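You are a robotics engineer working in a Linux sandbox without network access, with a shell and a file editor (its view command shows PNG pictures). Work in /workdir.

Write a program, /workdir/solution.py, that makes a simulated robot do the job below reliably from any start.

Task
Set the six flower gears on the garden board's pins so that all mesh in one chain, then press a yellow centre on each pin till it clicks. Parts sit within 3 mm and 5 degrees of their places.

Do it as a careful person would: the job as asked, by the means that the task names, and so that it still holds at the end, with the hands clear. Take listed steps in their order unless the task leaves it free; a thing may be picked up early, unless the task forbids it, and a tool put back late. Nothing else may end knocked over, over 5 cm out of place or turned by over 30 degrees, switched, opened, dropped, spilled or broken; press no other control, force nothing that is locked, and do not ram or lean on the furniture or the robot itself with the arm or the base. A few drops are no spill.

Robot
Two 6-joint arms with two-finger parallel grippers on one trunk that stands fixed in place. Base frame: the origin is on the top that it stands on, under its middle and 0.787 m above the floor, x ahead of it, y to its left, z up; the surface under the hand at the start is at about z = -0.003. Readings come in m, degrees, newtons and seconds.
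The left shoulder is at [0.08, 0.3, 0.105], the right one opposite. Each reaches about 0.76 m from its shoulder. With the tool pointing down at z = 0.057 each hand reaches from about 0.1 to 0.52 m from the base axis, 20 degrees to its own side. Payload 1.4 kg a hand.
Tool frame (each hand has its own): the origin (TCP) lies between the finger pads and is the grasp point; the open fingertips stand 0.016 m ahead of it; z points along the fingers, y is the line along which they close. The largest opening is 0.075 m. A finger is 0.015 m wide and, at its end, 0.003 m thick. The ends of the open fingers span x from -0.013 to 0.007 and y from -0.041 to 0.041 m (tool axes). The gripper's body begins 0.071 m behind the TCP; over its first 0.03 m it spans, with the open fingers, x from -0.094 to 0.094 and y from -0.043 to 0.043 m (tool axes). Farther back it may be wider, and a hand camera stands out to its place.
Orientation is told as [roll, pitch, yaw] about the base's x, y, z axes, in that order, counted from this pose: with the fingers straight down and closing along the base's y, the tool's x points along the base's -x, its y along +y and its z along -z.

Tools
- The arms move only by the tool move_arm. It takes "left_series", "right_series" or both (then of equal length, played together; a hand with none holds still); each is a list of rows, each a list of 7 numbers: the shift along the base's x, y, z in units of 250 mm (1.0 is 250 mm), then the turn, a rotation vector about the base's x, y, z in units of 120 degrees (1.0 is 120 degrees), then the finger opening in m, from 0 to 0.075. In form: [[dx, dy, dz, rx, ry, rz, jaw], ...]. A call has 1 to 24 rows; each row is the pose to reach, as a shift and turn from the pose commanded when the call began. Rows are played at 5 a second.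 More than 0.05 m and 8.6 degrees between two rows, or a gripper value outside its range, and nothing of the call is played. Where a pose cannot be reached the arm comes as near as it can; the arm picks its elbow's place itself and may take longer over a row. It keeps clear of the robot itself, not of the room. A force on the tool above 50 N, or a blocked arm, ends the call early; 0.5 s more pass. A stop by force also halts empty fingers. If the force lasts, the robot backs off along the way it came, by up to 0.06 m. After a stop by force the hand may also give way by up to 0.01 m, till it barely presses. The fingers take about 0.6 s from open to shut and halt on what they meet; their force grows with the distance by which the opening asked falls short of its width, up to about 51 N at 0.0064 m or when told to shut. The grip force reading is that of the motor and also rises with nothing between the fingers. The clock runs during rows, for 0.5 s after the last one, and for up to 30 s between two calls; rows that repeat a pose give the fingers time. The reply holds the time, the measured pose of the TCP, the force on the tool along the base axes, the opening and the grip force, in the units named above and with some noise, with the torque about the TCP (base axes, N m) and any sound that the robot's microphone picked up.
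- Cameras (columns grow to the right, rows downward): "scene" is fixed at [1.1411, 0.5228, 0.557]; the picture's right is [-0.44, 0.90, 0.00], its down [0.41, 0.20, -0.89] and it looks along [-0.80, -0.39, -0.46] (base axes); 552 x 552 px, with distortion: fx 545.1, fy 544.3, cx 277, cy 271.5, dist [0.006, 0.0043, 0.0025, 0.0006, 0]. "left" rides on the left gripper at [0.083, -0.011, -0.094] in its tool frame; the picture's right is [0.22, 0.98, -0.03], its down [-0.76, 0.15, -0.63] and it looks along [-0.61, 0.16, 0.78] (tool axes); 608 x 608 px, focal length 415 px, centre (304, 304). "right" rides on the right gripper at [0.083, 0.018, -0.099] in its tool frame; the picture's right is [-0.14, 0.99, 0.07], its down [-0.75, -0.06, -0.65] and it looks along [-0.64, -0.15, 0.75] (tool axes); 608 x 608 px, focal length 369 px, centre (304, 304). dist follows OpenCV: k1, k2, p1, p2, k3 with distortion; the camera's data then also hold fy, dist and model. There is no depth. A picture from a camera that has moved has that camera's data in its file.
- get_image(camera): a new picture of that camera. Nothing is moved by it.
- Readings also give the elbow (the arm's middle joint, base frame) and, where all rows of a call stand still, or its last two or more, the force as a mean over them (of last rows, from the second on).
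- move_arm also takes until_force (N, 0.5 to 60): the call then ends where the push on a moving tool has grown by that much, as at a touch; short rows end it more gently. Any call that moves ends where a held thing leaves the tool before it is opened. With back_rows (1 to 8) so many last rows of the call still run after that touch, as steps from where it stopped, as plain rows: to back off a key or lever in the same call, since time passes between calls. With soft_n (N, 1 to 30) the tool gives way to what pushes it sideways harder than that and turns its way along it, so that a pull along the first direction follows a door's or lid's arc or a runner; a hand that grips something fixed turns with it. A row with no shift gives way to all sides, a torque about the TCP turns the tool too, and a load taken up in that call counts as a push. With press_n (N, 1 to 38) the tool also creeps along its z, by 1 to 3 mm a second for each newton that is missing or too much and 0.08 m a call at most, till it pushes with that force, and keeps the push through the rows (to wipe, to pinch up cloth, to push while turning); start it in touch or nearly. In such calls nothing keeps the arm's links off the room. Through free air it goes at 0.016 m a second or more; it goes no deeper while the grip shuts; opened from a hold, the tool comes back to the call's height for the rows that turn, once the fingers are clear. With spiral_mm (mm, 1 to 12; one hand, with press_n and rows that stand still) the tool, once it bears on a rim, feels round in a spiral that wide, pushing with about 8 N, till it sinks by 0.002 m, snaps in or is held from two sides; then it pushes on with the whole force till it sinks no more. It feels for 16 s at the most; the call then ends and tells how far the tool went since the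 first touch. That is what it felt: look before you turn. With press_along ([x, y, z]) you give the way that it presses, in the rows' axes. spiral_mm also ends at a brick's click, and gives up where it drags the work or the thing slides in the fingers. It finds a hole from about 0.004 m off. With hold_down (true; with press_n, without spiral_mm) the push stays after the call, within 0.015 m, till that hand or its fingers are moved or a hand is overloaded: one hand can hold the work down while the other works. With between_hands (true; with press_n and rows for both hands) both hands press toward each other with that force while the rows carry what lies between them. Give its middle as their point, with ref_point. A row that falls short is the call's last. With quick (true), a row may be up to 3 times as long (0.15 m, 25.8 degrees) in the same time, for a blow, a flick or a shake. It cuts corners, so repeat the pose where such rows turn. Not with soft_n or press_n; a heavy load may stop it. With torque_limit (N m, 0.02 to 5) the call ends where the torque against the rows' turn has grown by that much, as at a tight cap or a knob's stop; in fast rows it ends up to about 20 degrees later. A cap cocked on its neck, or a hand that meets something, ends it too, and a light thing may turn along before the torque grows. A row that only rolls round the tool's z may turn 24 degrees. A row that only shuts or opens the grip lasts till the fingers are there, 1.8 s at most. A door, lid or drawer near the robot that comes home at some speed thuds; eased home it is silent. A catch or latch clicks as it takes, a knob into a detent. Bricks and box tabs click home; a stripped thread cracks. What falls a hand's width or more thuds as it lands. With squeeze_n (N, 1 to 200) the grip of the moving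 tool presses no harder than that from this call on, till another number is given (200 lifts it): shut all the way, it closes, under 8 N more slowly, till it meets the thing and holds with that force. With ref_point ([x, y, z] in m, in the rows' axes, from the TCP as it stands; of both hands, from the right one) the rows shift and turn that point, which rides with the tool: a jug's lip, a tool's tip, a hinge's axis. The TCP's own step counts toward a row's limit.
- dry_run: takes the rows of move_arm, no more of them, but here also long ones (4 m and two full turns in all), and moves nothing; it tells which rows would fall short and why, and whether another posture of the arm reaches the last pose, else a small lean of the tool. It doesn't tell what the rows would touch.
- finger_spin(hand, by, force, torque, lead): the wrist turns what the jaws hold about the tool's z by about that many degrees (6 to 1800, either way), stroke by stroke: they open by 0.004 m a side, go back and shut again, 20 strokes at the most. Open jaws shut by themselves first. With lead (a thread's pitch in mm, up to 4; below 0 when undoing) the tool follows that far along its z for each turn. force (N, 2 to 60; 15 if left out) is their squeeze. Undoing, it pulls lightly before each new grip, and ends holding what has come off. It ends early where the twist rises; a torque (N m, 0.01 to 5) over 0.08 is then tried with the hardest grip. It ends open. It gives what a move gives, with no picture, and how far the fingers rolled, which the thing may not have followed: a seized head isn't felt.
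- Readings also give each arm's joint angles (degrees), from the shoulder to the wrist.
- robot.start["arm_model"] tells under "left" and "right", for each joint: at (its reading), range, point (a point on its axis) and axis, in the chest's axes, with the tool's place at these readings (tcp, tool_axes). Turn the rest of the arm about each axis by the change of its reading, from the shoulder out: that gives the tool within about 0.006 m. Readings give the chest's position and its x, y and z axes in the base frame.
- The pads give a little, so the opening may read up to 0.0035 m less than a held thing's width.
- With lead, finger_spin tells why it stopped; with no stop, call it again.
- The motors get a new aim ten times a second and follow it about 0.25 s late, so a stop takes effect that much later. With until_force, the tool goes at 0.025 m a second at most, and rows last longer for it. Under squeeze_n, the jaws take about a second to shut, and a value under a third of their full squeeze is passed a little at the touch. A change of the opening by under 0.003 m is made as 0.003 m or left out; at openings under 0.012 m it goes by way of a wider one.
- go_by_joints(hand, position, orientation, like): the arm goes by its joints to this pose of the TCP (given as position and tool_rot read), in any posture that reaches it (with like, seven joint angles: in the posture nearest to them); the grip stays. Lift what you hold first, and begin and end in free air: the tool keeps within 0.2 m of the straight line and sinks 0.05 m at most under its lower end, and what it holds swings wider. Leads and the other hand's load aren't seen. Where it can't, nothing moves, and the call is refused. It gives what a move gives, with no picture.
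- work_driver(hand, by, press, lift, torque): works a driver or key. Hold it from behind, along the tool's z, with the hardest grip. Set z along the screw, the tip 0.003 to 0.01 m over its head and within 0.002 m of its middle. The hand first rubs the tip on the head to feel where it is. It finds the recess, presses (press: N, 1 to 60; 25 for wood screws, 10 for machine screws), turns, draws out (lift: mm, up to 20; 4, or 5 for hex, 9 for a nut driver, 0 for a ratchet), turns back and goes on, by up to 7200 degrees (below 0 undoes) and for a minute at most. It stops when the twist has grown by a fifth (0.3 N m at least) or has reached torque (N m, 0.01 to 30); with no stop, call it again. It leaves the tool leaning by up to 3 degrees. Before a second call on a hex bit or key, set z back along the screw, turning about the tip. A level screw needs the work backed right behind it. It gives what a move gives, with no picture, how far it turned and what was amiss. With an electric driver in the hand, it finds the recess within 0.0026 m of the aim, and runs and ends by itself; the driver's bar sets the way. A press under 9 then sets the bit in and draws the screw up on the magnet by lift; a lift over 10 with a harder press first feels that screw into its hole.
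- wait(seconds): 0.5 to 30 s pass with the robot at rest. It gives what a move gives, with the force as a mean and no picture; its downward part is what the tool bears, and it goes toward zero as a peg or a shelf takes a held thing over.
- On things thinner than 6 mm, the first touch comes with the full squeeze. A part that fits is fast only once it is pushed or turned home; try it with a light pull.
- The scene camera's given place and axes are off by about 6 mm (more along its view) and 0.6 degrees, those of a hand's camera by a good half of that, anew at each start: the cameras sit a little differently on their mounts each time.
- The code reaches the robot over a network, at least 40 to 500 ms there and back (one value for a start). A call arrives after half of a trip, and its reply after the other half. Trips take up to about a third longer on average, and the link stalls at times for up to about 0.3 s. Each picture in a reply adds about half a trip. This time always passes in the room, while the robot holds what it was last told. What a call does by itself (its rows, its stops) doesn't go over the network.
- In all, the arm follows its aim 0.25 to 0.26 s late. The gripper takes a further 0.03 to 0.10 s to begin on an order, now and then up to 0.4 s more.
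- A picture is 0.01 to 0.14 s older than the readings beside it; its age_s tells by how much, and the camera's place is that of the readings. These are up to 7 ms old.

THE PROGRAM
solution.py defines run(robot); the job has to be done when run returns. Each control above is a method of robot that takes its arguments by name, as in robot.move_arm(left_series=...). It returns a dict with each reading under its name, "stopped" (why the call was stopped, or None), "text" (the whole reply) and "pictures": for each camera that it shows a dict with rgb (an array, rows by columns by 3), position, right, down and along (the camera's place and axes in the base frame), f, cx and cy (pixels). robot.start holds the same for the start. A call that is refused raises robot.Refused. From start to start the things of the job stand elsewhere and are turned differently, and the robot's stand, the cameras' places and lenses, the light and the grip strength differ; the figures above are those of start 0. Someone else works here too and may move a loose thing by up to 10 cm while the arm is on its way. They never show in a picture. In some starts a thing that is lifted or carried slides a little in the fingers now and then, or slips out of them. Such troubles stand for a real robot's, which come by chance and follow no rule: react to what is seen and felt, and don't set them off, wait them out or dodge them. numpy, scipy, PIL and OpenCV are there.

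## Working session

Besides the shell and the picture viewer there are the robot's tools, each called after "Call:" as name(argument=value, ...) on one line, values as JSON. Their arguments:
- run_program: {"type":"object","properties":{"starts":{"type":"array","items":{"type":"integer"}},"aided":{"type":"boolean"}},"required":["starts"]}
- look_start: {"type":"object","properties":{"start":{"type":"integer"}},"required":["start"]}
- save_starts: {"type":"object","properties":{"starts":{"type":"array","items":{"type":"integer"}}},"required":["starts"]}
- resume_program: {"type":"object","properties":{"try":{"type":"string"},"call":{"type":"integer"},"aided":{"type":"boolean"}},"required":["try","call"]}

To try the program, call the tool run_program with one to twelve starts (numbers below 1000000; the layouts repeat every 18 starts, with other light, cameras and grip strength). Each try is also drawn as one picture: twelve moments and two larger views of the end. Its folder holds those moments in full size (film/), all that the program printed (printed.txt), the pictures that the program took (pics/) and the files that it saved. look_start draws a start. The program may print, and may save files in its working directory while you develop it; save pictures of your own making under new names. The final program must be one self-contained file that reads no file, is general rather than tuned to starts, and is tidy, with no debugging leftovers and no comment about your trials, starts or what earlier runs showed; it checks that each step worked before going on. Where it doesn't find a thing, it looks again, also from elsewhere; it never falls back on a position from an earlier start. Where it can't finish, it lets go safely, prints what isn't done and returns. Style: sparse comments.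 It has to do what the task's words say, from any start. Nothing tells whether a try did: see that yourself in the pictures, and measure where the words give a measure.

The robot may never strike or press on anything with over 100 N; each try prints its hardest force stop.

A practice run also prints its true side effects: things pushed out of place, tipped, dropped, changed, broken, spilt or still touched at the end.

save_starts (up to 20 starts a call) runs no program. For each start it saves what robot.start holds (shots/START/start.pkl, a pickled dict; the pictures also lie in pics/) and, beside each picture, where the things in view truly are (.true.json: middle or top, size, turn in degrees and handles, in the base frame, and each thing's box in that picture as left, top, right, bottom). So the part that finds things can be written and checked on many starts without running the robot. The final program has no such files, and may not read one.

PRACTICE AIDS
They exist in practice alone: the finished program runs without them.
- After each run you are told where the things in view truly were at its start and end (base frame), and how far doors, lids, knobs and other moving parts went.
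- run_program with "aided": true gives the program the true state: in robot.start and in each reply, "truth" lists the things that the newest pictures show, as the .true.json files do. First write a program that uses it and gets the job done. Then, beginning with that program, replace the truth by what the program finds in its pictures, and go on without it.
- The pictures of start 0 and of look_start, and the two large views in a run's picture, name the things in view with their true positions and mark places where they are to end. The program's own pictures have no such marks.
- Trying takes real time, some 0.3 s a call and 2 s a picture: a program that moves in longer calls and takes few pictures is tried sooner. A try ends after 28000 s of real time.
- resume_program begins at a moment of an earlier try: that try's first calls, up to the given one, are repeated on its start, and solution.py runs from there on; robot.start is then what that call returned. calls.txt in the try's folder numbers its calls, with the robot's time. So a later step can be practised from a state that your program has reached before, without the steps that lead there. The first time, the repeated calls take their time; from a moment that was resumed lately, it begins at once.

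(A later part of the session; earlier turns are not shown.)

```bash
cd /workdir && cat src/kin.py src/view.py
```

```text
"""Sets six flower gears on the garden board's pins so that they mesh, then clicks a yellow centre onto each pin.

The hand cameras survey the table and map the board, and the arms are calibrated against that map.
Every pick and placement is then steered by the hand's camera and checked with it.
"""
import math
from contextlib import suppress
from copy import copy
from functools import lru_cache
from itertools import permutations, product
from types import SimpleNamespace as Record

import cv2
import numpy as np

UP = np.array([0.0, 0.0, 1.0])
FINGERS_DOWN = np.diag([-1.0, 1.0, -1.0])
RAD = math.pi / 180
MM = 0.001


class Trouble(Exception):
    """A step that did not work."""


# ---------------------------------------------------------------- geometry

def length(v):
    return np.linalg.norm(v, axis=-1)


def unit(v):
    return np.asarray(v, float) / (length(v)[..., None] + 1e-12)


def wrap(angle, period=360.0):
    return (angle + period / 2) % period - period / 2


def bearing(v):
    return math.atan2(v[1], v[0]) / RAD


def rot(v):
    return cv2.Rodrigues(np.asarray(v, float))[0]


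def rotvec(R):
    return cv2.Rodrigues(np.ascontiguousarray(R))[0].ravel()


def spin(degrees):
    return rot(UP * degrees * RAD)


def frame(R=None, p=(0, 0, 0)):
    T = np.eye(4)
    if R is not None:
        T[:3, :3] = R
    T[:3, 3] = p
    return T


def inv(T):
    return frame(T[:3, :3].T, -T[:3, :3].T @ T[:3, 3])


def apply(T, p):
    return np.asarray(p, float) @ T[:3, :3].T + T[:3, 3]


def nudged(T, x):
    return T @ frame(rot(x[3:6]), x[:3])


def raised(T, height):
    return frame(None, UP * height) @ T


def levelled(T, height):
    """T set upright about the point at that height on its axis."""
    return frame(spin(bearing(T[:, 0])), apply(T, UP * height) - UP * height)


def slant(T):
    return math.acos(np.clip(T[2, 2], -1, 1)) / RAD


def circle(count, start=0.0):
    a = start + np.arange(count) * 2 * math.pi / count
    return np.c_[np.cos(a), np.sin(a), np.zeros(count)]


def box(xs, ys, zs):
    return np.array([[x, y, z] for x in xs for y in ys for z in zs], float)


def cylinder(radius, low, high, x=0.0):
    return np.vstack([circle(16) * radius + [x, 0, z] for z in (low, high)])


def flat3(xy, z=0.0):
    xy = np.asarray(xy, float)[..., :2]
    return np.concatenate([xy, np.full(xy.shape[:-1] + (1,), z)], -1)


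def tool_axes(yaw, lean):
    """Fingers down, leaning outward by lean, facing yaw (degrees)."""
    return spin(yaw) @ rot([0, -lean * RAD, 0]) @ FINGERS_DOWN


def fit(residuals, x, rounds=6, eps=1e-5):
    """Gauss-Newton; residuals(x) gives (data under a Cauchy loss, priors)."""
    x = np.array(x, float)
    for _ in range(rounds):
        data, prior = residuals(x)
        r = np.r_[data, prior]
        J = np.array([np.concatenate(residuals(x + d)) - r for d in np.eye(len(x)) * eps]).T / eps
        w = np.r_[1 / (1 + (data / 2) ** 2), np.ones(len(prior))]
        H = J.T @ (J * w[:, None]) + 1e-9 * np.eye(len(x))
        step = np.linalg.solve(H, -J.T @ (w * r))
        x += step
        if step @ H @ step < 0.01:
            break
    return x, np.linalg.inv(H)


class Chain:
    """One arm's kinematics; angles in degrees."""
    JOINTS = [0, 1, 3, 4, 5, 6]
    # Joint offsets (degrees), sag (degrees per N m), the foot's shift and tilt, and the gripper's seat on the wrist.
    ERROR_SPREAD = np.r_[1, 0.5, 0.5, 3.5, 2, 3, 0.04, 0.08, 0.15, 0.5, 16 * MM, 8 * MM, 4 * MM, 0.4 * RAD, 0.9 * RAD,
                         [0.3 * MM] * 3, [0.3 * RAD] * 3]
    SAG = np.array([0.05, 0.11, 0.23, 0.4])

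    def __init__(self, model, chest):
        self.at = np.array(model["at"])[self.JOINTS]
        self.range = np.array(model["range"], float)[self.JOINTS]
        self.point = np.array(model["point"])[self.JOINTS] + chest
        self.axis = unit(np.array(model["axis"])[self.JOINTS])
        self.skew = np.cross(np.eye(3), self.axis[:, None])
        u, _, vt = np.linalg.svd(np.array(model["tool_axes"]).T)
        self.tool = frame(u @ vt, np.array(model["tcp"]) + chest)
        self.foot = flat3(self.point[0])

    def forward(self, q):
        """The tool's pose, and each joint's place and axis."""
        a = ((q - self.at) * RAD)[:, None, None]
        turns = np.eye(3) + np.sin(a) * self.skew + (1 - np.cos(a)) * (self.skew @ self.skew)
        R, t, points, axes = np.eye(3), np.zeros(3), np.empty((6, 3)), np.empty((6, 3))
        for j in range(6):
            points[j], axes[j] = R @ self.point[j] + t, R @ self.axis[j]
            R = R @ turns[j]
            t = points[j] - R @ self.point[j]
        return frame(R, t) @ self.tool, points, axes

    def motions(self, q):
        """The tool's pose, and its shift and turn per radian of each joint."""
        T, points, axes = self.forward(q)
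        arm = T[:3, 3] - points
        return T, np.hstack([axes[:, [1, 2, 0]] * arm[:, [2, 0, 1]] - axes[:, [2, 0, 1]] * arm[:, [1, 2, 0]], axes])

    def solve(self, T, q):
        weight = np.array([1, 1, 1, 0.2, 0.2, 0.2])
        for _ in range(20):
            now, J = self.motions(q)
            e = np.concatenate([T[:3, 3] - now[:3, 3], rotvec(T[:3, :3] @ now[:3, :3].T)]) * weight
            if e @ e < 1e-9:
                return q
            J = J * weight
            step = J @ np.linalg.solve(J.T @ J + 1e-5 * np.eye(6), e) / RAD
            new = np.clip(q + step * min(1.0, 30 / np.abs(step).max()), self.range[:, 0] - 2, self.range[:, 1] + 2)
            if np.abs(new - q).max() < 1e-4:
                break
            q = new
        return None

    def offsets(self, q, error):
        T, p, axes = self.forward(q)
        centres = np.array([(p[1] + p[2]) / 2, (p[2] + p[3]) / 2, p[4], apply(T, [-0.04, 0, -0.09])])
        weights = np.array([12, 9, 7, 8])[:, None]
        levers = [((centres[j - 1:] - p[j]) * weights[j - 1:]).sum(0) for j in (1, 2, 3, 4)]
        torques = np.array([a[1] * m[0] - a[0] * m[1] for a, m in zip(axes[1:5], levers)])
        return error[:6] + np.r_[0, (error[6:10] + self.SAG) * torques, 0]

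    def stand(self, error):
        R = rot([error[13], error[14], 0])
        return frame(R, self.foot - R @ self.foot + error[10:13])

    def true_pose(self, q, error):
        return self.stand(error) @ nudged(self.forward(q + self.offsets(q, error))[0], error[15:])

    def readings_for(self, goal, error, near):
        true = self.solve(inv(self.stand(error)) @ goal @ inv(nudged(frame(), error[15:])), near)
        return None if true is None else true - self.offsets(true - error[:6], error)


# ---------------------------------------------------------------- pictures

def sample(image, uv):
    flat = np.nan_to_num(uv.reshape(-1, 2)).astype(np.float32)
    count = len(flat)
    grid = np.zeros((count // 1024 + 1, 1024, 2), np.float32)
    grid.reshape(-1, 2)[:count] = flat
    out = cv2.remap(image, grid, None, cv2.INTER_LINEAR, borderMode=cv2.BORDER_REPLICATE)
    return out.reshape((-1,) + image.shape[2:])[:count].reshape(uv.shape[:-1] + image.shape[2:])


def peak(response, steps, reach=1.5):
    """Sub-pixel place and height of the maximum along the last axis."""
    top = response.max(-1, keepdims=True)
    near = np.abs(steps - steps[response.argmax(-1)][..., None]) <= reach
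    w = np.maximum(response - 0.6 * top, 0) * near + 1e-9 * near
    return (w * steps).sum(-1) / w.sum(-1), top[..., 0]


def blur(image, sigma):
    return cv2.GaussianBlur(image, (0, 0), sigma)


def grow(mask, radius):
    disc = cv2.getStructuringElement(cv2.MORPH_ELLIPSE, (2 * radius + 1,) * 2)
    return cv2.dilate(mask.astype(np.uint8), disc) > 0


def shrink(mask, radius):
    return ~grow(~mask, radius)


@lru_cache(maxsize=4)
def developed(data, shape):
    """A picture smoothed, and its hue, saturation and value; few are kept, to save memory."""
    smooth = blur(np.frombuffer(data, np.uint8).reshape(shape).astype(np.float32), 0.7)
    return smooth, *cv2.split(cv2.cvtColor(blur(smooth, 0.8), cv2.COLOR_RGB2HSV))


class View:
    smooth, hue, sat, val = (property(lambda self, k=k: developed(*self.raw)[k]) for k in range(4))

    def __init__(self, picture, arm=None):
        self.arm, self.q = arm, arm and arm.q
        rgb = np.asarray(picture["rgb"], np.uint8)
        self.raw, self.size = (rgb.tobytes(), rgb.shape), np.array(rgb.shape[1::-1])
        self.f = np.array([picture["f"], picture.get("fy", picture["f"])])
        self.centre = np.array([picture["cx"], picture["cy"]]) - 0.5
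        u, _, vt = np.linalg.svd(np.array([picture["right"], picture["down"], picture["along"]]).T)
        self.pose = frame(u @ vt, picture["position"])
        self.clear = np.ones(rgb.shape[:2], bool)

    def update(self):
        self.pose = self.arm.pose(self.q) @ self.arm.mount

    def pixels(self, p):
        return self.f * p[..., :2] / np.maximum(p[..., 2:], 1e-3) + self.centre

    def project(self, p):
        return self.pixels(apply(inv(self.pose), p))

    def rays(self, uv):
        return flat3((np.asarray(uv, float) - self.centre) / self.f, 1.0)

    def on_plane(self, uv, z, pose=None):
        pose = self.pose if pose is None else pose
        d = self.rays(uv) @ pose[:3, :3].T
        return pose[:3, 3] + d * (z - pose[2, 3]) / np.minimum(d[..., 2:], -1e-3)

    def between(self, pose, low, high):
        """The pose slid along the line of sight till its height is within these bounds."""
        return frame(pose[:3, :3], self.on_plane(self.project(pose[:3, 3]), np.clip(pose[2, 3], low, high)))

    def lookup(self, mask, uv, margin=2):
        inside = ((uv >= margin) & (uv <= self.size - 1 - margin)).all(-1)
        ij = np.clip(np.round(uv), 0, self.size - 1).astype(int)
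        return inside & mask[ij[..., 1], ij[..., 0]]

    def sees(self, uv, margin=2):
        return self.lookup(self.clear, uv, margin)

    def cover(self, hulls):
        """Mask of convex bodies, each given by its corners in the camera's frame."""
        mask = np.zeros(self.clear.shape, np.uint8)
        for hull in hulls:
            hull = hull[hull[:, 2] > 0.01]
            if len(hull) > 2:
                cv2.fillConvexPoly(mask, cv2.convexHull(np.round(self.pixels(hull)).astype(np.int32)), 1)
        return mask > 0

    def hide(self, hulls):
        self.clear = self.clear & ~grow(self.cover(hulls), 3)

    def normals(self, p, tangent):
        uv = self.pixels(p)
        t = self.pixels(p + 1e-4 * tangent) - uv
        t /= np.linalg.norm(t, axis=-1, keepdims=True) + 1e-12
        return uv, np.stack([t[..., 1], -t[..., 0]], -1)


# ---------------------------------------------------------------- the gripper in its own camera

FINGER_OUTLINE = np.array([[-33.4, 0.75, -15], [-7, 0, 16.5], [5.25, 0, 15.5], [5.25, 2.5, 16.1], [5.1, 6.3, -4]]) * MM
FINGER_SECTIONS = [(16.5, -7, 5.5, 3), (-16, -35, 6, 9), (-50, -60, 9, 27), (-75, -68, 10, 26)]


def gripper_hulls(width):
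    sections = [box((back, front), (0, thick), (z,)) * MM + [0, width / 2, 0]
                for z, back, front, thick in FINGER_SECTIONS]
    fingers = [np.vstack(pair) * [1, side, 1] for pair in zip(sections, sections[1:]) for side in (1, -1)]
    return fingers + [box((-0.07, 0.012), (-0.055, 0.055), (-0.068, -0.12))]


def find_mount(view, mount, width):
    """The camera's true place on the gripper, from the outline of the fingers."""
    shares = [np.linspace(0.1, 0.9, n)[:, None] for n in (14, 6, 4, 12)]
    pieces = list(zip(FINGER_OUTLINE, FINGER_OUTLINE[1:], shares))
    outline = np.vstack([a + t * (b - a) for a, b, t in pieces]) + [0, width / 2, 0]
    tangent = np.vstack([unit(b - a) + 0 * t for a, b, t in pieces])
    outline, tangent = np.array([outline, outline * [1, -1, 1]]), np.array([tangent, tangent * [-1, 1, -1]])
    grey = view.smooth.mean(2)
    level = np.log(grey + 20)
    shifts = np.mgrid[-26:27, -26:27].reshape(2, -1).T[:, None]
    steps = np.arange(-4, 4.1, 0.25)
    x = np.zeros(6)
    for coarse in (True, False, False):
        to_camera = inv(nudged(mount, x))
        uv, n = view.normals(apply(to_camera, outline), tangent @ to_camera[:3, :3].T)
        for k in range(2 if coarse else 0):
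            contrast = sample(level, uv[k] + shifts + 2 * n[k]) - sample(level, uv[k] + shifts - 2 * n[k])
            uv[k] += shifts[np.minimum(contrast, 0.5).sum(1).argmax()]
        line = uv[..., None, :] + steps[:, None] * n[..., None, :]
        offset, _ = peak(sample(grey, line + 0.7 * n[..., None, :]) - sample(grey, line - 0.7 * n[..., None, :]), steps)
        edge = uv + offset[..., None] * n

        def residuals(y):
            miss = ((view.pixels(apply(inv(nudged(mount, y)), outline)) - edge) * n).sum(-1)
            return miss.ravel() / 0.5, y / [0.003, 0.003, 0.005, 0.006, 0.006, 0.006]

        x, _ = fit(residuals, x)
    return nudged(mount, x)
```

```bash
cd /workdir && cat src/board.py
```

```text
# ---------------------------------------------------------------- the board

# Sizes are those of a set whose gears have a module of 5 mm; the set's scale is measured.
PRINT_HALF = np.array([146.7, 81.85]) * MM
WASHER_RADIUS, WASHER_HEIGHT = 8.5 * MM, 1.0 * MM
PIN_RADIUS, PIN_HEIGHT, BOARD_HEIGHT = 3.8 * MM, 32.8 * MM, 25 * MM
DARK, LIGHT, WASHER = 0, 1, 2


def greenness(rgb):
    return (rgb[..., 1] - np.maximum(rgb[..., 0], rgb[..., 2])) / (rgb[..., 1] + 15)


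def looks_green(view):
    return (view.hue > 70) & (view.hue < 148) & (view.sat > 0.18)


def print_mask(view, region):
    """The board's green print, where it reaches into region, and how green it is."""
    green = greenness(blur(view.smooth, 0.8))
    seed = region & view.clear & looks_green(view)
    if seed.sum() < 300:
        return np.zeros_like(seed), 0.0
    level = np.median(green[seed])
    mask = shrink((green > 0.35 * level) & (view.hue < 158) & (view.sat > 0.45 * np.median(view.sat[seed])), 1)
    count, labels = cv2.connectedComponents((grow(mask, 1) & view.clear).astype(np.uint8))
    inside, area = np.bincount(labels[seed], minlength=count), np.bincount(labels.ravel())
    keep = (inside > 100) & (inside > 0.3 * area)
    keep[0] = False
    return keep[labels], level


def print_edges(view, mask):
    contours, _ = cv2.findContours(mask.astype(np.uint8), cv2.RETR_EXTERNAL, cv2.CHAIN_APPROX_NONE)
    rims = [c[:, 0].astype(float) for c in contours if len(c) > 30]
    if not rims:
        return np.zeros((0, 2)), np.zeros((0, 2))
    uv = np.vstack(rims)[::5]
    t = np.vstack([np.roll(c, -5, 0) - np.roll(c, 5, 0) for c in rims])[::5]
    length = np.linalg.norm(t, axis=1, keepdims=True) + 1e-9
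    n = np.c_[-t[:, 1], t[:, 0]] / length
    steps = np.arange(-3, 3.1, 0.25)
    line = uv[:, None] + steps[:, None] * n[:, None]
    tint = view.smooth[..., 1] - view.smooth[..., 0]
    offset, height = peak(sample(tint, line - n[:, None]) - sample(tint, line + n[:, None]), steps)
    good = (sample(tint, uv + 3 * n) < 0) & view.sees(uv + 4 * n, 3) & view.sees(uv - 4 * n, 3)
    good &= (height > 8) & (length[:, 0] > 9)
    return (uv + offset[:, None] * n)[good], n[good]


def maxima(response, floor, spacing):
    rows, cols = np.nonzero((response > floor) & (response >= cv2.dilate(response, np.ones((spacing, spacing)))))
    order = np.argsort(-response[rows, cols])
    return np.c_[cols, rows][order]


def mesh_distances(colours):
    teeth = np.array([GEARS[colour][0] for colour in colours])
    return (teeth[1:] + teeth[:-1]) * MODULE / 2


def board_doubt(sight):
    """How far the board's pose may be off by this sight: shifts and turns in its own axes."""
    R, p = sight.camera[:3, :3], sight.camera[:3, 3]
    J = np.block([[R, np.cross(p, R.T).T], [np.zeros((3, 3)), R]])
    return np.sqrt(np.diag(J @ sight.cov @ J.T))


def print_rectangle(view, near):
    """The area, pose and scale of the green print round the point near, from this view alone."""
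    mask, _ = print_mask(view, view.cover([apply(inv(view.pose), near + 0.12 * circle(12))]))
    grid = near + flat3(np.stack(np.meshgrid(*[np.arange(-0.26, 0.26, 0.002)] * 2), -1))
    points = grid[view.lookup(mask, view.project(grid))]
    if len(points) < 500:
        return 0.0, None, None
    centre, size, angle = cv2.minAreaRect(points[:, :2].astype(np.float32))
    pose = frame(spin(angle + 90 * (size[0] < size[1])), [*centre, near[2]])
    return len(points) * 0.002 ** 2, pose, max(size) / 2 / PRINT_HALF[0]


class Board:
    """A map of the board's top (outline, flecks, washers) that a camera is located against."""

    def __init__(self, pose, scale):
        self.pose, self.scale, self.pin_height = pose, scale, PIN_HEIGHT
        self.half, self.lost = PRINT_HALF * scale, False
        self.marks, self.kinds = np.zeros((0, 3)), np.zeros(0, int)
        self.pins, self.colours = np.zeros((0, 3)), []

    def rescale(self, factor):
        self.scale, self.half = self.scale * factor, self.half * factor
        self.marks, self.pins, self.pin_height = self.marks * factor, self.pins * factor, self.pin_height * factor

    def beyond(self, points):
        return (np.abs(apply(inv(self.pose), points)[..., :2]) - self.half).max(-1)

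    def place(self, sight):
        """Lays the board level where the sight has it."""
        seen = sight.view.pose @ inv(sight.camera)
        middle = np.vstack([self.marks[sight.index], sight.view.on_plane(sight.edges[0][::20], 0, sight.camera)]).mean(0)
        R = spin(bearing(seen[:3, 0]))
        self.pose, self.lost = frame(R, flat3(apply(seen, middle) - R @ middle, self.pose[2, 3])), False

    def choose_pins(self, sights):
        """Takes the pins from the map and gives each the gear that its neighbours' distances call for, in chain order."""
        votes = self.votes * (self.kinds == WASHER) * (np.abs(self.marks[:, 1]) < 0.67 * self.half[1])
        if (votes > 0).sum() < len(GEARS):
            raise Trouble("not all pins of the board are in view")
        pins = flat3(self.marks[np.argsort(-votes)[:len(GEARS)]])
        pins = pins[np.argsort(pins[:, 0])]

        def misfit(colours):
            return np.abs(length(np.diff(pins, axis=0)) - self.scale * mesh_distances(colours)).max()

        colours = min(permutations(GEARS), key=misfit)
        if misfit(colours) > 1.2 * MM:
            raise Trouble("the gears don't fit the pins as they were seen")
        order = -1 if colours[0] == CRANKED else 1
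        self.pins, self.colours = pins[::order], colours[::order]
        heights = np.concatenate([self.pin_heights(sight) for sight in sights])
        self.pin_height = np.median(heights) if len(heights) > 3 else PIN_HEIGHT * self.scale
        dbg('pins', self.colours, misfit(colours) / MM, len(heights), self.scale, self.part_scale().round(3).tolist())

    def part_scale(self):
        across = length(np.diff(self.pins, axis=0)).sum() / mesh_distances(self.colours).sum()
        return np.array([across, across, self.pin_height / PIN_HEIGHT])

    def pin_heights(self, sight):
        view, to_camera = sight.view, inv(sight.camera)
        tint, heights = view.smooth @ np.float32([-1, 2, -1]), np.arange(25, 42, 0.1) * MM
        away = self.pins + UP * PIN_HEIGHT - sight.camera[:3, 3]
        far_side = self.pins + unit(flat3(away)) * 0.85 * PIN_RADIUS * self.scale
        line = view.pixels(apply(to_camera, far_side[:, None] + UP * heights[:, None]))
        up = unit(line[:, -1:] - line[:, :1])
        height, rise = peak(sample(tint, line + up) - sample(tint, line - up), heights, 1.2 * MM)
        return height[view.sees(line).all(1) & (rise > 10) & (length(line[:, -1] - line[:, 0]) > 11)]

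    def rim_points(self, view, to_camera, image, centres, radii, count):
        """Steepest rise of image along spokes round each centre."""
        spokes = circle(count)
        line = view.pixels(apply(to_camera, centres[:, None, None] + spokes[:, None] * radii[:, None]))
        out = line[:, :, -1] - line[:, :, 0]
        out /= np.linalg.norm(out, axis=-1, keepdims=True) + 1e-9
        rise = sample(image, line + out[:, :, None]) - sample(image, line - out[:, :, None])
        radius, height = peak(rise * (1 - 30 * (radii - radii[0])), radii, 1.2 * MM)
        rim = spokes * radius[..., None]
        return rim[..., :2], height, view.pixels(apply(to_camera, centres[:, None] + rim)) + 2.5 * out

    def flecks(self, view, to_camera, mask, centres, sign):
        shade = sign * np.log(view.smooth @ np.float32([0.45, 0.35, 0.2]) + 10)
        good = np.ones(len(centres), bool)
        for _ in range(2):
            rim, height, outside = self.rim_points(view, to_camera, shade, centres, np.arange(0.5, 9.5, 0.2) * MM, 20)
            x, y = rim[..., 0] / MM, rim[..., 1] / MM
            A = np.stack([x * x, x * y, y * y, x, y], -1)
            k = np.linalg.solve(A.transpose(0, 2, 1) @ A + 1e-9 * np.eye(5), A.sum(1)[..., None])
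            miss = np.sqrt(((A @ k - 1) ** 2).mean((1, 2))) / 2
            a, b, c, d, e = k[..., 0].T
            det = np.maximum(4 * a * c - b * b, 1e-9)
            shift = np.c_[b * e - 2 * c * d, b * d - 2 * a * e] / det[:, None]
            good &= np.abs(shift).max(1) < 5
            centres = centres + flat3(np.clip(shift, -5, 5)) * MM
        typical = np.median(height, 1)
        good &= (miss < 0.075) & (typical > 0.03) & (height.min(1) > 0.25 * typical)
        good &= (view.lookup(mask, outside).mean(1) > 0.85) & view.sees(outside).all(1)
        return centres[good]

    def washers(self, view, to_camera, mask, centres):
        rgb = view.smooth
        tint = (2 * rgb[..., 1] - rgb[..., 0] - rgb[..., 2]) / blur(rgb[..., 1] + 10, 5)
        eye, size = inv(to_camera)[:3, 3], WASHER_RADIUS * self.scale
        spokes, found = circle(48)[:, :2], []
        for centre in flat3(centres, WASHER_HEIGHT * self.scale / 2):
            for span in (0.35, 0.2):
                radii = size * np.linspace(1 - span, 1 + span, 31)
                rim, height, outside = (v[0] for v in self.rim_points(view, to_camera, tint, centre[None], radii, 48))
                use = view.lookup(mask, outside) & (spokes @ unit((centre - eye)[:2]) < 0.78)
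                use &= height > max(0.03, 0.35 * np.percentile(height, 80))
                A, radius, w = np.c_[spokes, np.ones(48)], np.linalg.norm(rim, axis=1), use * 1.0
                for _ in range(4):
                    k = np.linalg.lstsq(A * w[:, None], radius * w, rcond=None)[0]
                    w = use / np.sqrt(1 + ((A @ k - radius) / (0.3 * MM)) ** 2)
                centre = centre + flat3(k)
            if (use & (np.abs(A @ k - radius) < 0.6 * MM)).sum() >= 27 and abs(k[2] / size - 1) < 0.15:
                found.append(centre)
        return np.array(found).reshape(-1, 3)

    def features(self, view, camera, mask):
        """Pixels and kinds of the flecks and washers in view."""
        step, corner = 0.8 * MM, -self.half - 0.02
        to_camera = inv(camera)
        grid = np.stack(np.meshgrid(*[np.arange(c, -c, step) for c in corner]), -1)
        uv = view.pixels(apply(to_camera, flat3(grid)))
        top, green, seen = sample(view.smooth, uv), view.lookup(mask, uv).astype(np.float32), view.sees(uv)
        shade = np.log(top @ np.float32([0.45, 0.35, 0.2]) + 10)
        spot = (blur(shade, 2.2) - blur(shade, 5)) * (blur(green, 7) > 0.5) * seen
        r = np.hypot(*np.mgrid[-18:19, -18:19]) * step / (WASHER_RADIUS * self.scale)
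        inner, outer = (r > 0.45) & (r < 0.9), (r > 1.15) & (r < 1.45)
        tint = np.clip((2 * top[..., 1] - top[..., 0] - top[..., 2]) / (top[..., 1] + 10), 0, None)
        tint = np.minimum(tint / (0.8 * np.median(tint[green > 0]) + 1e-6), 1) if green.any() else green
        ring = cv2.filter2D(tint * green, -1, outer / outer.sum()) - cv2.filter2D(tint, -1, inner / inner.sum())
        pixels, kinds = [], []
        for kind, response, floor in ((DARK, -spot, 0.02), (LIGHT, spot, 0.015), (WASHER, ring * seen, 0.35)):
            centres = flat3(corner + step * maxima(response, floor, 15 if kind == WASHER else 7)[:120])
            if len(centres) and kind == WASHER:
                centres = self.washers(view, to_camera, mask, centres[:12])
            elif len(centres):
                centres = self.flecks(view, to_camera, mask, centres, 1 if kind == DARK else -1)
            for i, c in enumerate(centres):
                if i == 0 or np.linalg.norm(centres[:i] - c, axis=1).min() > 2 * MM:
                    pixels.append(view.pixels(apply(to_camera, c)))
                    kinds.append(kind)
        return np.array(pixels).reshape(-1, 2), np.array(kinds, int)

    def edge_misses(self, view, camera, uv, side, half=None):
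        half = self.half if half is None else half
        ends = apply(inv(camera), flat3(np.array([[1, -1], [1, 1], [-1, 1], [-1, -1], [1, -1]]) * half))
        lines = np.cross(ends[:-1], ends[1:])
        lines *= view.f[0] / np.linalg.norm(lines[:, :2], axis=1, keepdims=True)
        return (view.rays(uv) * lines[side]).sum(1)

    def match_edges(self, view, camera, uv, n, slack):
        along = np.c_[-n[:, 1], n[:, 0]]
        p = view.on_plane(uv, 0, camera)
        t = view.on_plane(uv + along, 0, camera) - p
        facing = (np.arctan2(t[:, 1], t[:, 0]) / RAD + 90) / 90
        side = np.round(facing).astype(int) % 4
        good = (np.abs(facing - np.round(facing)) < 0.25) & ((np.abs(p[:, :2]) - self.half).max(1) < 0.02 + slack * MM)
        good &= np.abs(self.edge_misses(view, camera, uv, side)) < slack
        return uv[good], side[good]

    def match_marks(self, view, camera, uv, kinds, slack):
        if not len(uv) or not len(self.marks):
            return np.zeros(0, int), np.zeros(0, int)
        gap = np.linalg.norm(uv[:, None] - view.pixels(apply(inv(camera), self.marks)), axis=2)
        gap[kinds[:, None] != self.kinds] = 1e9
        seen = np.nonzero(gap.min(1) < slack)[0]
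        return seen, gap.argmin(1)[seen]

    def slides(self, view, camera, uv, kinds, reach):
        """Camera poses, slid along the board, that lay most features on the map."""
        points, options = view.on_plane(uv, 0, camera), []
        i, j = np.nonzero(kinds[:, None] == self.kinds)
        for turn in np.arange(-4, 4.1, 2) if len(i) else ():
            R, middle = rot(UP * turn * RAD), points.mean(0)
            turned = frame(R, middle - R @ middle)
            gaps = flat3(self.marks[j] - apply(turned, points)[i])
            gaps = gaps[np.linalg.norm(gaps, axis=1) < reach]
            if len(gaps):
                votes = np.exp(-(np.linalg.norm(gaps[:, None] - gaps, axis=2) / (2.5 * MM)) ** 2).sum(1)
                options.append((votes.max(), frame(None, gaps[votes.argmax()]) @ turned @ camera))
        return [pose for _, pose in sorted(options, key=lambda o: -o[0])[:2]]

    def locate(self, view, guess, shift=0.005, turn=1.5, hints=()):
        """The camera's pose over the board, from a guess good to about shift (m) and turn (degrees).

        Each hint is a point in the board's frame and where it was seen in the camera's.
        """
        hinted, hints = np.reshape(hints, (-1, 2, 3)).transpose(1, 0, 2)
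        corners = box(*[np.linspace(-h, h, 9) for h in self.half + shift], (0,))
        mask, _ = print_mask(view, view.cover([apply(inv(guess), corners)]))
        rim, normals = print_edges(view, mask)
        spread = np.r_[[shift] * 3, [turn * RAD] * 3]

        def solve(x, edges, marks, pixels, noise):
            def residuals(y):
                camera = nudged(guess, y)
                miss = (view.pixels(apply(inv(camera), marks)) - pixels).ravel()
                astray = (apply(camera, hints) - hinted).ravel() / (0.7 * MM)
                return np.r_[self.edge_misses(view, camera, *edges) / (noise + 0.8), miss / noise, astray], y / spread
            return fit(residuals, x, 4)

        x, none = np.zeros(6), np.zeros((0, 3))
        for slack in [s for s in (120, 60, 30, 15, 6) if s < 15 + 4000 * shift]:
            x, _ = solve(x, self.match_edges(view, nudged(guess, x), rim, normals, slack), none, none[:, :2], slack / 6)
        rough = nudged(guess, x)
        uv, kinds = self.features(view, rough, mask)
        best = None
        for camera in [rough] + self.slides(view, rough, uv, kinds, 0.01 + 2 * shift):
            change = inv(guess) @ camera
            x = np.r_[change[:3, 3], rotvec(change[:3, :3])]
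            for slack in (8, 4, 2):
                edges = self.match_edges(view, nudged(guess, x), rim, normals, slack + 0.5)
                seen, index = self.match_marks(view, nudged(guess, x), uv, kinds, slack)
                x, cov = solve(x, edges, self.marks[index], uv[seen], slack / 6)
            camera = nudged(guess, x)
            seen, index = self.match_marks(view, camera, uv, kinds, 1.5)
            if best is None or len(seen) > len(best.seen):
                best = Record(view=view, camera=camera, cov=cov, edges=edges, uv=uv, kinds=kinds, seen=seen, index=index)
            if len(seen) >= 0.8 * len(uv):
                break
        return best

    def recognise(self, view, pose, shift, turn):
        """The sight in a wide view of the board, which lies roughly at pose; None where too few marks agree."""
        sight = self.locate(view, self.locate(view, inv(pose) @ view.pose, shift, turn).camera, 0.01, 3)
        return sight if len(sight.seen) >= max(6, 0.4 * len(sight.uv)) else None

    def absorb(self, sight):
        fresh = np.setdiff1d(np.arange(len(sight.uv)), self.match_marks(sight.view, sight.camera, sight.uv, sight.kinds, 4)[0])
        for i in fresh:
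            z = WASHER_HEIGHT * self.scale / 2 if sight.kinds[i] == WASHER else 0.0
            mark = sight.view.on_plane(sight.uv[i], z, sight.camera)
            if (np.abs(mark[:2]) < self.half).all():
                self.marks, self.kinds = np.vstack([self.marks, mark]), np.r_[self.kinds, sight.kinds[i]]

    def adjust(self, sights, least):
        """Bundle adjustment of the map and the sights; drops marks seen in fewer than least sights."""
        def rematch():
            for s in sights:
                s.seen, s.index = self.match_marks(s.view, s.camera, s.uv, s.kinds, 3)
            return np.bincount(np.concatenate([s.index for s in sights]), minlength=len(self.marks))

        keep = rematch() >= least
        self.marks, self.kinds = self.marks[keep], self.kinds[keep]
        self.votes = rematch()
        size = 2 * len(self.marks) + 1
        for _ in range(3):
            H, g, blocks = np.eye(size) / 0.01 ** 2, np.zeros(size), []
            H[-1, -1] = 1 / (0.5 * MM) ** 2
            for s in sights:
                def misses(x):
                    camera = nudged(s.camera, x)
                    marks = s.view.pixels(apply(inv(camera), self.marks[s.index] + [x[6], x[7], 0])) - s.uv[s.seen]
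                    edges = self.edge_misses(s.view, camera, *s.edges, self.half + [0, x[8]])
                    return np.r_[marks.ravel() / 0.3, edges / 1.2, x[:3] / 0.02, x[3:6] / 0.1]

                r = misses(np.zeros(9))
                w = 1 / np.sqrt(1 + (r / 2) ** 2)
                J = np.array([misses(d) - r for d in np.eye(9) * 1e-6]).T / 1e-6 * w[:, None]
                shared, rows = np.zeros((len(r), size)), np.arange(2 * len(s.index))
                shared[:, -1] = J[:, 8]
                for k in (0, 1):
                    shared[rows, 2 * np.repeat(s.index, 2) + k] = J[rows, 6 + k]
                own = np.linalg.pinv(J[:, :6])
                reduced = shared - J[:, :6] @ (own @ shared)
                H, g = H + reduced.T @ reduced, g - reduced.T @ (r * w)
                blocks.append((own, r * w, shared))
            step = np.linalg.solve(H, g)
            self.marks = self.marks + flat3(step[:-1].reshape(-1, 2))
            self.half = self.half + [0, step[-1]]
            for s, (own, r, shared) in zip(sights, blocks):
                s.camera, s.cov = nudged(s.camera, -own @ (r + shared @ step)), own @ own.T
```

```bash
cd /workdir && cat src/parts.py
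```

```text
# ---------------------------------------------------------------- gears and centres

MODULE = 5 * MM
DISC, HUB_TOP, HUB_RADIUS, BORE_RADIUS = 7.4 * MM, 20.2 * MM, 10.95 * MM, 4.35 * MM
CRANK_ARM, CRANK_RADIUS, CRANK_TOP = 28 * MM, 5.7 * MM, 34 * MM
TOOTH = np.array([[-6.25, 3.0], [0.0, 3.2], [4.0, 1.1]]) * MM
STRIPE = np.array([12.2, -1.3, 1.35]) * MM
CAP_RADIUS, CAP_WALL, CAP_TOP = 10.5 * MM, 10 * MM, 17 * MM
GEARS = {"white": (8, None), "blue": (10, 213), "pink": (11, 326), "orange": (12, 22), "purple": (14, 270),
         "red": (16, 355)}
CRANKED = "red"
# The tilts at which a fallen centre comes to rest, and by how much one grip tips it back.
RIGHTING = {86: 71, 126: 40, 180: 88}
STRIPE_EDGE, TOP_EDGE, OUTLINE, HUB_EDGE, BORE_EDGE = range(5)


def hue_match(view, hue, width):
    return np.exp(-(((view.hue - hue + 180) % 360 - 180) / width) ** 4)


class Guess:
    """A part's likely pose, taken into the camera's frame; it may be off by reach along axes and by tilt (rad) about them."""

    def __init__(self, view, pose, reach, tilt, axes=np.eye(3)):
        self.pose, self.axes = inv(view.pose) @ pose, view.pose[:3, :3].T @ axes
        self.reach, self.tilt = np.array(reach), tilt
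        self.pixels_per_mm = view.f[0] * MM / length(self.pose[:3, 3])

    def shifts(self, step, most=1.0):
        spans = np.minimum(self.reach[:2], most)
        return box(*[np.linspace(-s, s, 2 * math.ceil(s / step) + 1) for s in spans], (0,)) @ self.axes.T

    def misfit(self, pose):
        tilt = self.pose[:3, :2] @ (pose[:3, 2] @ self.pose[:3, 1::-1] * [-1, 1])
        return np.r_[(pose - self.pose)[:3, 3] @ self.axes / self.reach, tilt @ self.axes / self.tilt]


class Gear:
    fair, rocking, tip_gap, turn, lying = 0.5, 0.18, 3.5 * MM, 0, False

    def __init__(self, colour, scale):
        self.name, self.scale = colour + " gear", scale
        self.teeth, self.hue = GEARS[colour]
        self.crank = colour == CRANKED
        self.step = 2 * math.pi / self.teeth
        pitch = self.teeth * MODULE / 2
        self.radius, self.height = (pitch + TOOTH[2, 0]) * scale[0], HUB_TOP * scale[2]
        self.grip_width, self.grip_floor, self.seat_height = 2 * HUB_RADIUS * scale[0], DISC * scale[2], 1.5 * MM
        self.opening = self.grip_width + 16 * MM
        flank = TOOTH + [pitch, 0]
        self.outline = self.around(np.vstack([flank * [1, -1], flank[::-1]]))
        self.posts = [cylinder(HUB_RADIUS, DISC, HUB_TOP) * scale]
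        if self.crank:
            self.posts.append(cylinder(CRANK_RADIUS, DISC, CRANK_TOP, CRANK_ARM) * scale)

        middle, length = (pitch + STRIPE[1] + STRIPE[0]) / 2, (pitch + STRIPE[1] - STRIPE[0]) / 2
        a = np.array([0, 30, 60, 90, 120, 150, 180, 210, 240, 270, 300, 330]) * RAD
        stripe = self.around(np.c_[middle + length * np.cos(a), STRIPE[2] * np.sin(a)], DISC)
        stripe_way = self.around(np.c_[-length * np.sin(a), STRIPE[2] * np.cos(a)])
        side = np.roll(self.outline, -1, 0) - self.outline
        tip = np.arange(len(side)) % 6 == 2
        rim = np.vstack([(self.outline + t * side)[m] for t, m in ((0.3, ~tip), (0.7, ~tip), (0.5, tip))])
        rim_way = np.vstack([side[~tip], side[~tip], side[tip]])
        ring, ring_way = circle(24), circle(24, math.pi / 2)
        groups = [(stripe, stripe_way, STRIPE_EDGE), (rim + UP * DISC * scale, rim_way, TOP_EDGE),
                  (rim, rim_way, OUTLINE), ((ring * HUB_RADIUS + UP * HUB_TOP) * scale, ring_way, HUB_EDGE),
                  ((ring * BORE_RADIUS + UP * (HUB_TOP - MM)) * scale, ring_way, BORE_EDGE)]
        self.edge = np.vstack([g[0] for g in groups])
        self.way = np.vstack([g[1] / np.linalg.norm(g[1], axis=1, keepdims=True) for g in groups])
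        self.group = np.concatenate([[g[2]] * len(g[0]) for g in groups])

        between = np.array([math.cos(self.step / 2), math.sin(self.step / 2)])
        self.probes = [self.around([[middle + k * length, 0] for k in (-0.5, 0.1, 0.65)], DISC),
                       self.around([[pitch + 2 * MM, 0]], DISC),
                       self.around([between * (pitch + MM), [pitch + 8 * MM, 0]], DISC),
                       (circle(5) * 2 * MM + UP * (HUB_TOP - MM)) * scale]

    def around(self, xy, z=0.0):
        return np.vstack([flat3(xy, z) @ rot(UP * k * self.step).T for k in range(self.teeth)]) * self.scale

    def hulls(self):
        return [cylinder(self.radius * 1.02, 0, self.grip_floor)] + self.posts

    def colour(self, view):
        if self.hue is None:
            low = view.smooth.min(2)
            return np.clip(np.log((low + 10) / blur(low + 10, 25)) * 3, 0, 1) * np.clip(2.5 - 7 * view.sat, 0, 1)
        floor = {22: 0.4, 355: 0.35}.get(self.hue, 0.15)
        return hue_match(view, self.hue, 17 if floor > 0.2 else 26) * np.clip((view.sat - floor) / 0.25, 0, 1)

    def walls(self, view, pose):
        return []

    def stripes(self, view):
        """An image in which the petals' stripes are bright."""
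        r, g, b = cv2.split(np.log(view.smooth + 25))
        return 4 * ((r + g) / 2 - b) if self.hue is None else {213: r, 22: b}.get(self.hue, g)

    def search(self, view, guess, tilts):
        """Likely poses near the guess, by a template's score."""
        size = guess.pixels_per_mm
        stripes, colour, shade = self.stripes(view), blur(self.colour(view), 0.8 * size), np.log(view.val + 10)
        ridge = np.clip((blur(stripes, 0.9 * size) - blur(stripes, 2.5 * size)) / 0.12, -1, 1)
        hole = np.clip((blur(shade, 5 * size) - blur(shade, 1.5 * size)) / 0.2, -1, 1)
        maps = [m * view.clear for m in (ridge, 0.5 * colour - 0.25, 0.25 - 0.5 * colour, 0.2 * hole)]

        def best(centre, spins, shifts):
            R = np.array([centre[:3, :3] @ rot(UP * s) for s in spins])
            score = 0
            for image, points in zip(maps, self.probes):
                p = (points @ R.transpose(0, 2, 1) + centre[:3, 3]).astype(np.float32)
                score = score + sample(image, view.pixels(p[:, None] + shifts[:, None].astype(np.float32))).mean(2)
            i, j = np.unravel_index(score.argmax(), score.shape)
            return score[i, j], frame(R[i], centre[:3, 3] + shifts[j])

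        spins = (np.arange(8) - 4) / 8 * self.step
        found = [best(guess.pose, spins, guess.shifts(1.6 * MM))]
        for tilt in tilts:
            level, reach = (found[0][1], 6 * MM) if length(tilt) < 0.3 else (guess.pose, 16 * MM)
            found.append(best(level @ frame(rot(tilt), UP * self.radius * length(tilt)), spins, guess.shifts(1.6 * MM, reach)))
        found.sort(key=lambda f: -f[0])
        return [best(p, spins[1:] / 4, guess.shifts(0.7 * MM, 1.4 * MM))[1] for _, p in found[:3]]

    def turn_to_crank(self, view, pose):
        wood = hue_match(view, 28, 16) * (view.sat > 0.2) * view.clear
        post = np.array([[CRANK_ARM, 0, z] for z in np.linspace(DISC + 2 * MM, CRANK_TOP, 9)]) * self.scale
        weight = np.linspace(2, 0.3, 9)
        options = [pose @ frame(rot(UP * k * self.step)) for k in range(self.teeth)]
        return max(options, key=lambda p: sample(wood, view.pixels(apply(p, post))) @ weight)

    def refine(self, view, start, guess):
        stripes, colour, size, x = self.stripes(view), self.colour(view), guess.pixels_per_mm, np.zeros(11)
        for reach, noise in ((max(3, 2 * size), 1.0), (max(2.5, 1.2 * size), 0.6), (2, 0.4), (2, 0.4)):
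            pose = nudged(start, x)
            uv, n = view.normals(apply(pose, self.edge), -self.way @ pose[:3, :3].T)
            body = np.zeros(view.clear.shape, np.uint8)
            for z in np.linspace(0, self.grip_floor, 9):
                cv2.fillPoly(body, [np.round(view.pixels(apply(pose, self.outline + UP * z))).astype(np.int32)], 1)
            posts = [grow(view.cover([apply(pose, p)]), 2) for p in self.posts]
            use = view.sees(uv) & ((self.group >= HUB_EDGE) | ~view.lookup(posts[0], uv))
            use &= (self.group != OUTLINE) | ~view.lookup(body > 0, uv + 2 * n)
            if self.crank:
                use &= ~view.lookup(posts[1], uv)
            if use.mean() < 0.25 or use[self.group == STRIPE_EDGE].mean() < 0.1:
                return None
            uv, n, group, points = uv[use], n[use], self.group[use], self.edge[use]
            steps = np.arange(-reach, reach + 0.1, 0.25)
            line, half = uv[:, None] + steps[:, None] * n[:, None], 0.8 * n[:, None]
            inner, outer = sample(view.smooth, line - half), sample(view.smooth, line + half)
            response = np.linalg.norm(inner - outer, axis=2) / (inner.mean((1, 2)) + 20)[:, None]
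            for kind, image in ((STRIPE_EDGE, stripes), (BORE_EDGE, -view.val), (OUTLINE, colour if self.hue else None)):
                if image is not None:
                    rows = group == kind
                    fall = sample(image, (line - half)[rows]) - sample(image, (line + half)[rows])
                    response[rows] = fall if kind == STRIPE_EDGE and not self.hue else response[rows] * (fall > 0)
            offset, height = peak(response, steps)
            good = (height > 0.06) & (np.abs(offset) < reach - 0.4)
            edge = uv + offset[:, None] * n
            sigma = noise * np.array([1, 1.5, 2, 1.5, 1.5])[group]

            def residuals(y):
                moved = nudged(start, y)
                miss = ((view.pixels(apply(moved, points)) - edge) * n).sum(1) + y[6:][group]
                return (miss / sigma)[good], np.r_[guess.misfit(moved), y[6:] / 0.3]

            x, _ = fit(residuals, x, 3)
        close = np.zeros(len(good), bool)
        close[good] = np.abs(residuals(x)[0] * sigma[good]) < 0.45 + 0.12 * size
        quality = (close[group == STRIPE_EDGE].mean() + close[group != STRIPE_EDGE].mean()) / 2
        return Record(part=self, pose=view.pose @ nudged(start, x), quality=quality, seen=use.mean())

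    def locate(self, view, guess, loose=0):
        """The match of the gear near the guess, or None; it may lie on a rim if loose is 1, or on anything if it is 2."""
        slope = 5.5 * MM / self.radius
        on_rim, steep = np.vstack([circle(8) * slope, circle(4) * slope / 2]), np.vstack([circle(9) * 0.35, circle(12) * 0.55])
        best = None
        for options in ([], on_rim, steep)[:1 + loose]:
            for pose in self.search(view, guess, options):
                if self.crank and loose:
                    pose = self.turn_to_crank(view, pose)
                found = self.refine(view, pose, guess)
                if found and (best is None or found.quality > best.quality):
                    best = found
            if best and best.quality > 0.7:
                break
        return best


class Cap:
    """A centre in one of the ways it can rest: turn is its tilt from upright, the dome going toward x."""
    name, crank = "yellow centre", False
    fair, rocking, tip_gap = 0.55, 0.01, 2 * MM

    def __init__(self, scale, turn=0, forms=None):
        self.turn, self.lying, self.forms = turn, 0 < turn < 180, forms or [self]
        self.radius, self.tall = CAP_RADIUS * scale[0], CAP_TOP * scale[2]
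        self.grip_width, self.grip_floor, self.seat_height = 2 * self.radius, 0.0, 22.5 * MM * scale[2]
        dome = [(CAP_RADIUS * math.cos(a), CAP_WALL + (CAP_TOP - CAP_WALL) * math.sin(a))
                for a in np.linspace(0, 1.5, 10)]
        self.shape = np.vstack([circle(48) * r + UP * z for r, z in [(CAP_RADIUS, 0.0)] + dome]) * scale
        self.body = self.resting(turn)
        self.skin = apply(self.body, self.shape)
        self.opening, self.height = self.grip_width + 12 * MM, self.skin[:, 2].max()
        if not turn:
            self.forms += [Cap(scale, other, self.forms) for other in RIGHTING]

    def resting(self, turn):
        R = rot([0, turn * RAD, 0])
        return frame(R, flat3(-R[:, 2] * self.tall / 2, -(self.shape @ R[2]).min()))

    def hulls(self):
        return [self.skin[::3]]

    def colour(self, view):
        return hue_match(view, 50, 20) * view.sat

    def walls(self, view, pose):
        """Bearings from the centre to straight edges that run close by it, such as a tray's rim."""
        view, shade, out = copy(view), np.log(view.smooth + 20), circle(72)[:, None, None]
        view.hide([apply(inv(view.pose) @ pose, self.skin)])
        lines = pose[:3, 3] + MM * (5 * UP + out * np.arange(9, 22)[:, None, None] + np.cross(UP, out) * np.arange(-27, 28, 3)[:, None])
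        inner, outer = (view.project(lines + side * MM * out) for side in (-1.2, 1.2))
        seen = view.sees(inner) & view.sees(outer)
        step = np.ma.array(sample(shade, outer) - sample(shade, inner), mask=np.stack([~seen] * 3, -1))
        strength = (length(np.ma.median(step, axis=2).filled(0)) * (seen.sum(2) > 7)).max(1)
        strongest = np.max([np.roll(strength, k) for k in range(-10, 11)], axis=0)
        return (5 * np.flatnonzero((strength == strongest) & (strength > 0.3))).tolist()

    def edges(self, view, pose):
        """Points on the outline, and their pixels and normals."""
        uv = view.pixels(apply(pose, self.skin))
        hull = cv2.convexHull(uv.astype(np.float32), returnPoints=False)[:, 0]
        hull = np.r_[hull, hull[0]]
        way = np.r_[0, np.cumsum(length(np.diff(uv[hull], axis=0)))]
        points = np.array([np.interp(np.arange(48) * way[-1] / 48, way, c) for c in self.skin[hull].T]).T
        return points, *view.normals(apply(pose, points), unit(np.roll(points, -1, 0) - np.roll(points, 1, 0)) @ pose[:3, :3].T)

    def search(self, view, guess, colour):
        _, uv, n = self.edges(view, guess.pose)
        shifts, middle = guess.shifts(MM), apply(guess.pose, UP * self.height / 2)
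        uv = view.pixels(middle + shifts)[:, None] + (uv - view.pixels(middle)) * (middle[2] / (middle + shifts)[:, 2, None, None])
        gap = (0.6 + 0.6 * guess.pixels_per_mm) * n
        across, along = (length(sample(view.smooth, uv - g) - sample(view.smooth, uv + g)) for g in (gap, gap[:, ::-1] * [1, -1]))
        contrast = np.clip(5 * (sample(colour, uv - gap) - sample(colour, uv + gap)), -1, 1)
        score = (contrast + (across - along) / (across + along + 8)) * view.sees(uv)
        return frame(None, shifts[score.sum(1).argmax()]) @ guess.pose

    def refine(self, view, guess, colour, holes):
        start, size, x = self.search(view, guess, colour), guess.pixels_per_mm, np.zeros(6)
        for span in (2 + size, 2 + size / 2, 2):
            points, uv, n = self.edges(view, nudged(start, x))
            steps = np.arange(-span, span + 0.1, 0.25)
            line, half = uv[:, None] + steps[:, None] * n[:, None], 0.8 * n[:, None]
            fall = sample(colour, line - 4 * half) - sample(colour, line + 4 * half)
            across, along = (length(sample(view.smooth, line - h) - sample(view.smooth, line + h))
                             for h in (half, half[..., ::-1] * [1, -1]))
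            if self.turn:
                # The chamfer round the open end is a strong edge too, but the colour goes on beyond it.
                across += 180 * (sample(colour, line - half) - sample(colour, line + half))
            offset, height = peak(np.maximum(across - along, 0) * np.clip(0.6 + 3 * fall, 0, 1), steps)
            use = view.sees(uv)
            good = use & (height > 2) & (np.abs(offset) < span - 0.4)
            if good.sum() < 10:
                return None
            edge = uv + offset[:, None] * n

            def residuals(y):
                miss = ((view.pixels(apply(nudged(start, y), points)) - edge) * n).sum(1)
                return miss[good] / 0.7, np.r_[guess.misfit(nudged(start, y)), y[5] / (0.2 if self.lying else 1e-3)]

            x, _ = fit(residuals, x, 3)
        close = np.zeros(len(good))
        close[good] = np.exp(-(residuals(x)[0] * 0.7 / (0.7 + 0.12 * size)) ** 2)
        filled = np.clip(sample(colour, 0.5 * (uv + uv.mean(0)))[use].mean() / 0.4, 0, 1)
        body = nudged(start, x) @ self.body
        bore_shows = unit(body[:3, 3]) @ body[:3, 2]
        if bore_shows > 0.3:
            filled *= np.interp(sample(holes, view.pixels(apply(body, circle(6) * 2 * MM))).mean(), (0.15, 0.4), (0.6, 1.1))
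        elif bore_shows < 0.1:
            inside = np.vstack([uv + share * (uv.mean(0) - uv) for share in (0.5, 0.7, 0.9)])
            filled *= np.interp((sample(holes, inside) * view.sees(inside)).max(), (0.35, 0.5), (1, 0.6))
        return Record(part=self, pose=view.pose @ nudged(start, x), quality=filled * close[use].mean(), seen=use.mean())

    def locate(self, view, guess, loose=0):
        """The match of a centre near the guess, or None; a loose one may lie any way up."""
        filled = cv2.morphologyEx(view.val, cv2.MORPH_CLOSE, np.ones((2 * int(4.5 * guess.pixels_per_mm) + 3,) * 2))
        images = self.colour(view), 1 - (view.val + 5) / (filled + 5)
        first = self.refine(view, guess, *images)
        if not (loose and first and first.quality > 0.15):
            return first
        others = [form.refine(view, Guess(view, first.pose @ frame(spin(yaw)), (8 * MM, 8 * MM, 3 * MM), self.rocking), *images)
                  for form in self.forms for yaw in (range(0, 360, 30) if form.lying else (0,))]
        return max(filter(None, [first] + others), key=lambda m: m.quality * (1 if m.part is self else m.seen * min(m.quality + 0.1, 0.9)))
```

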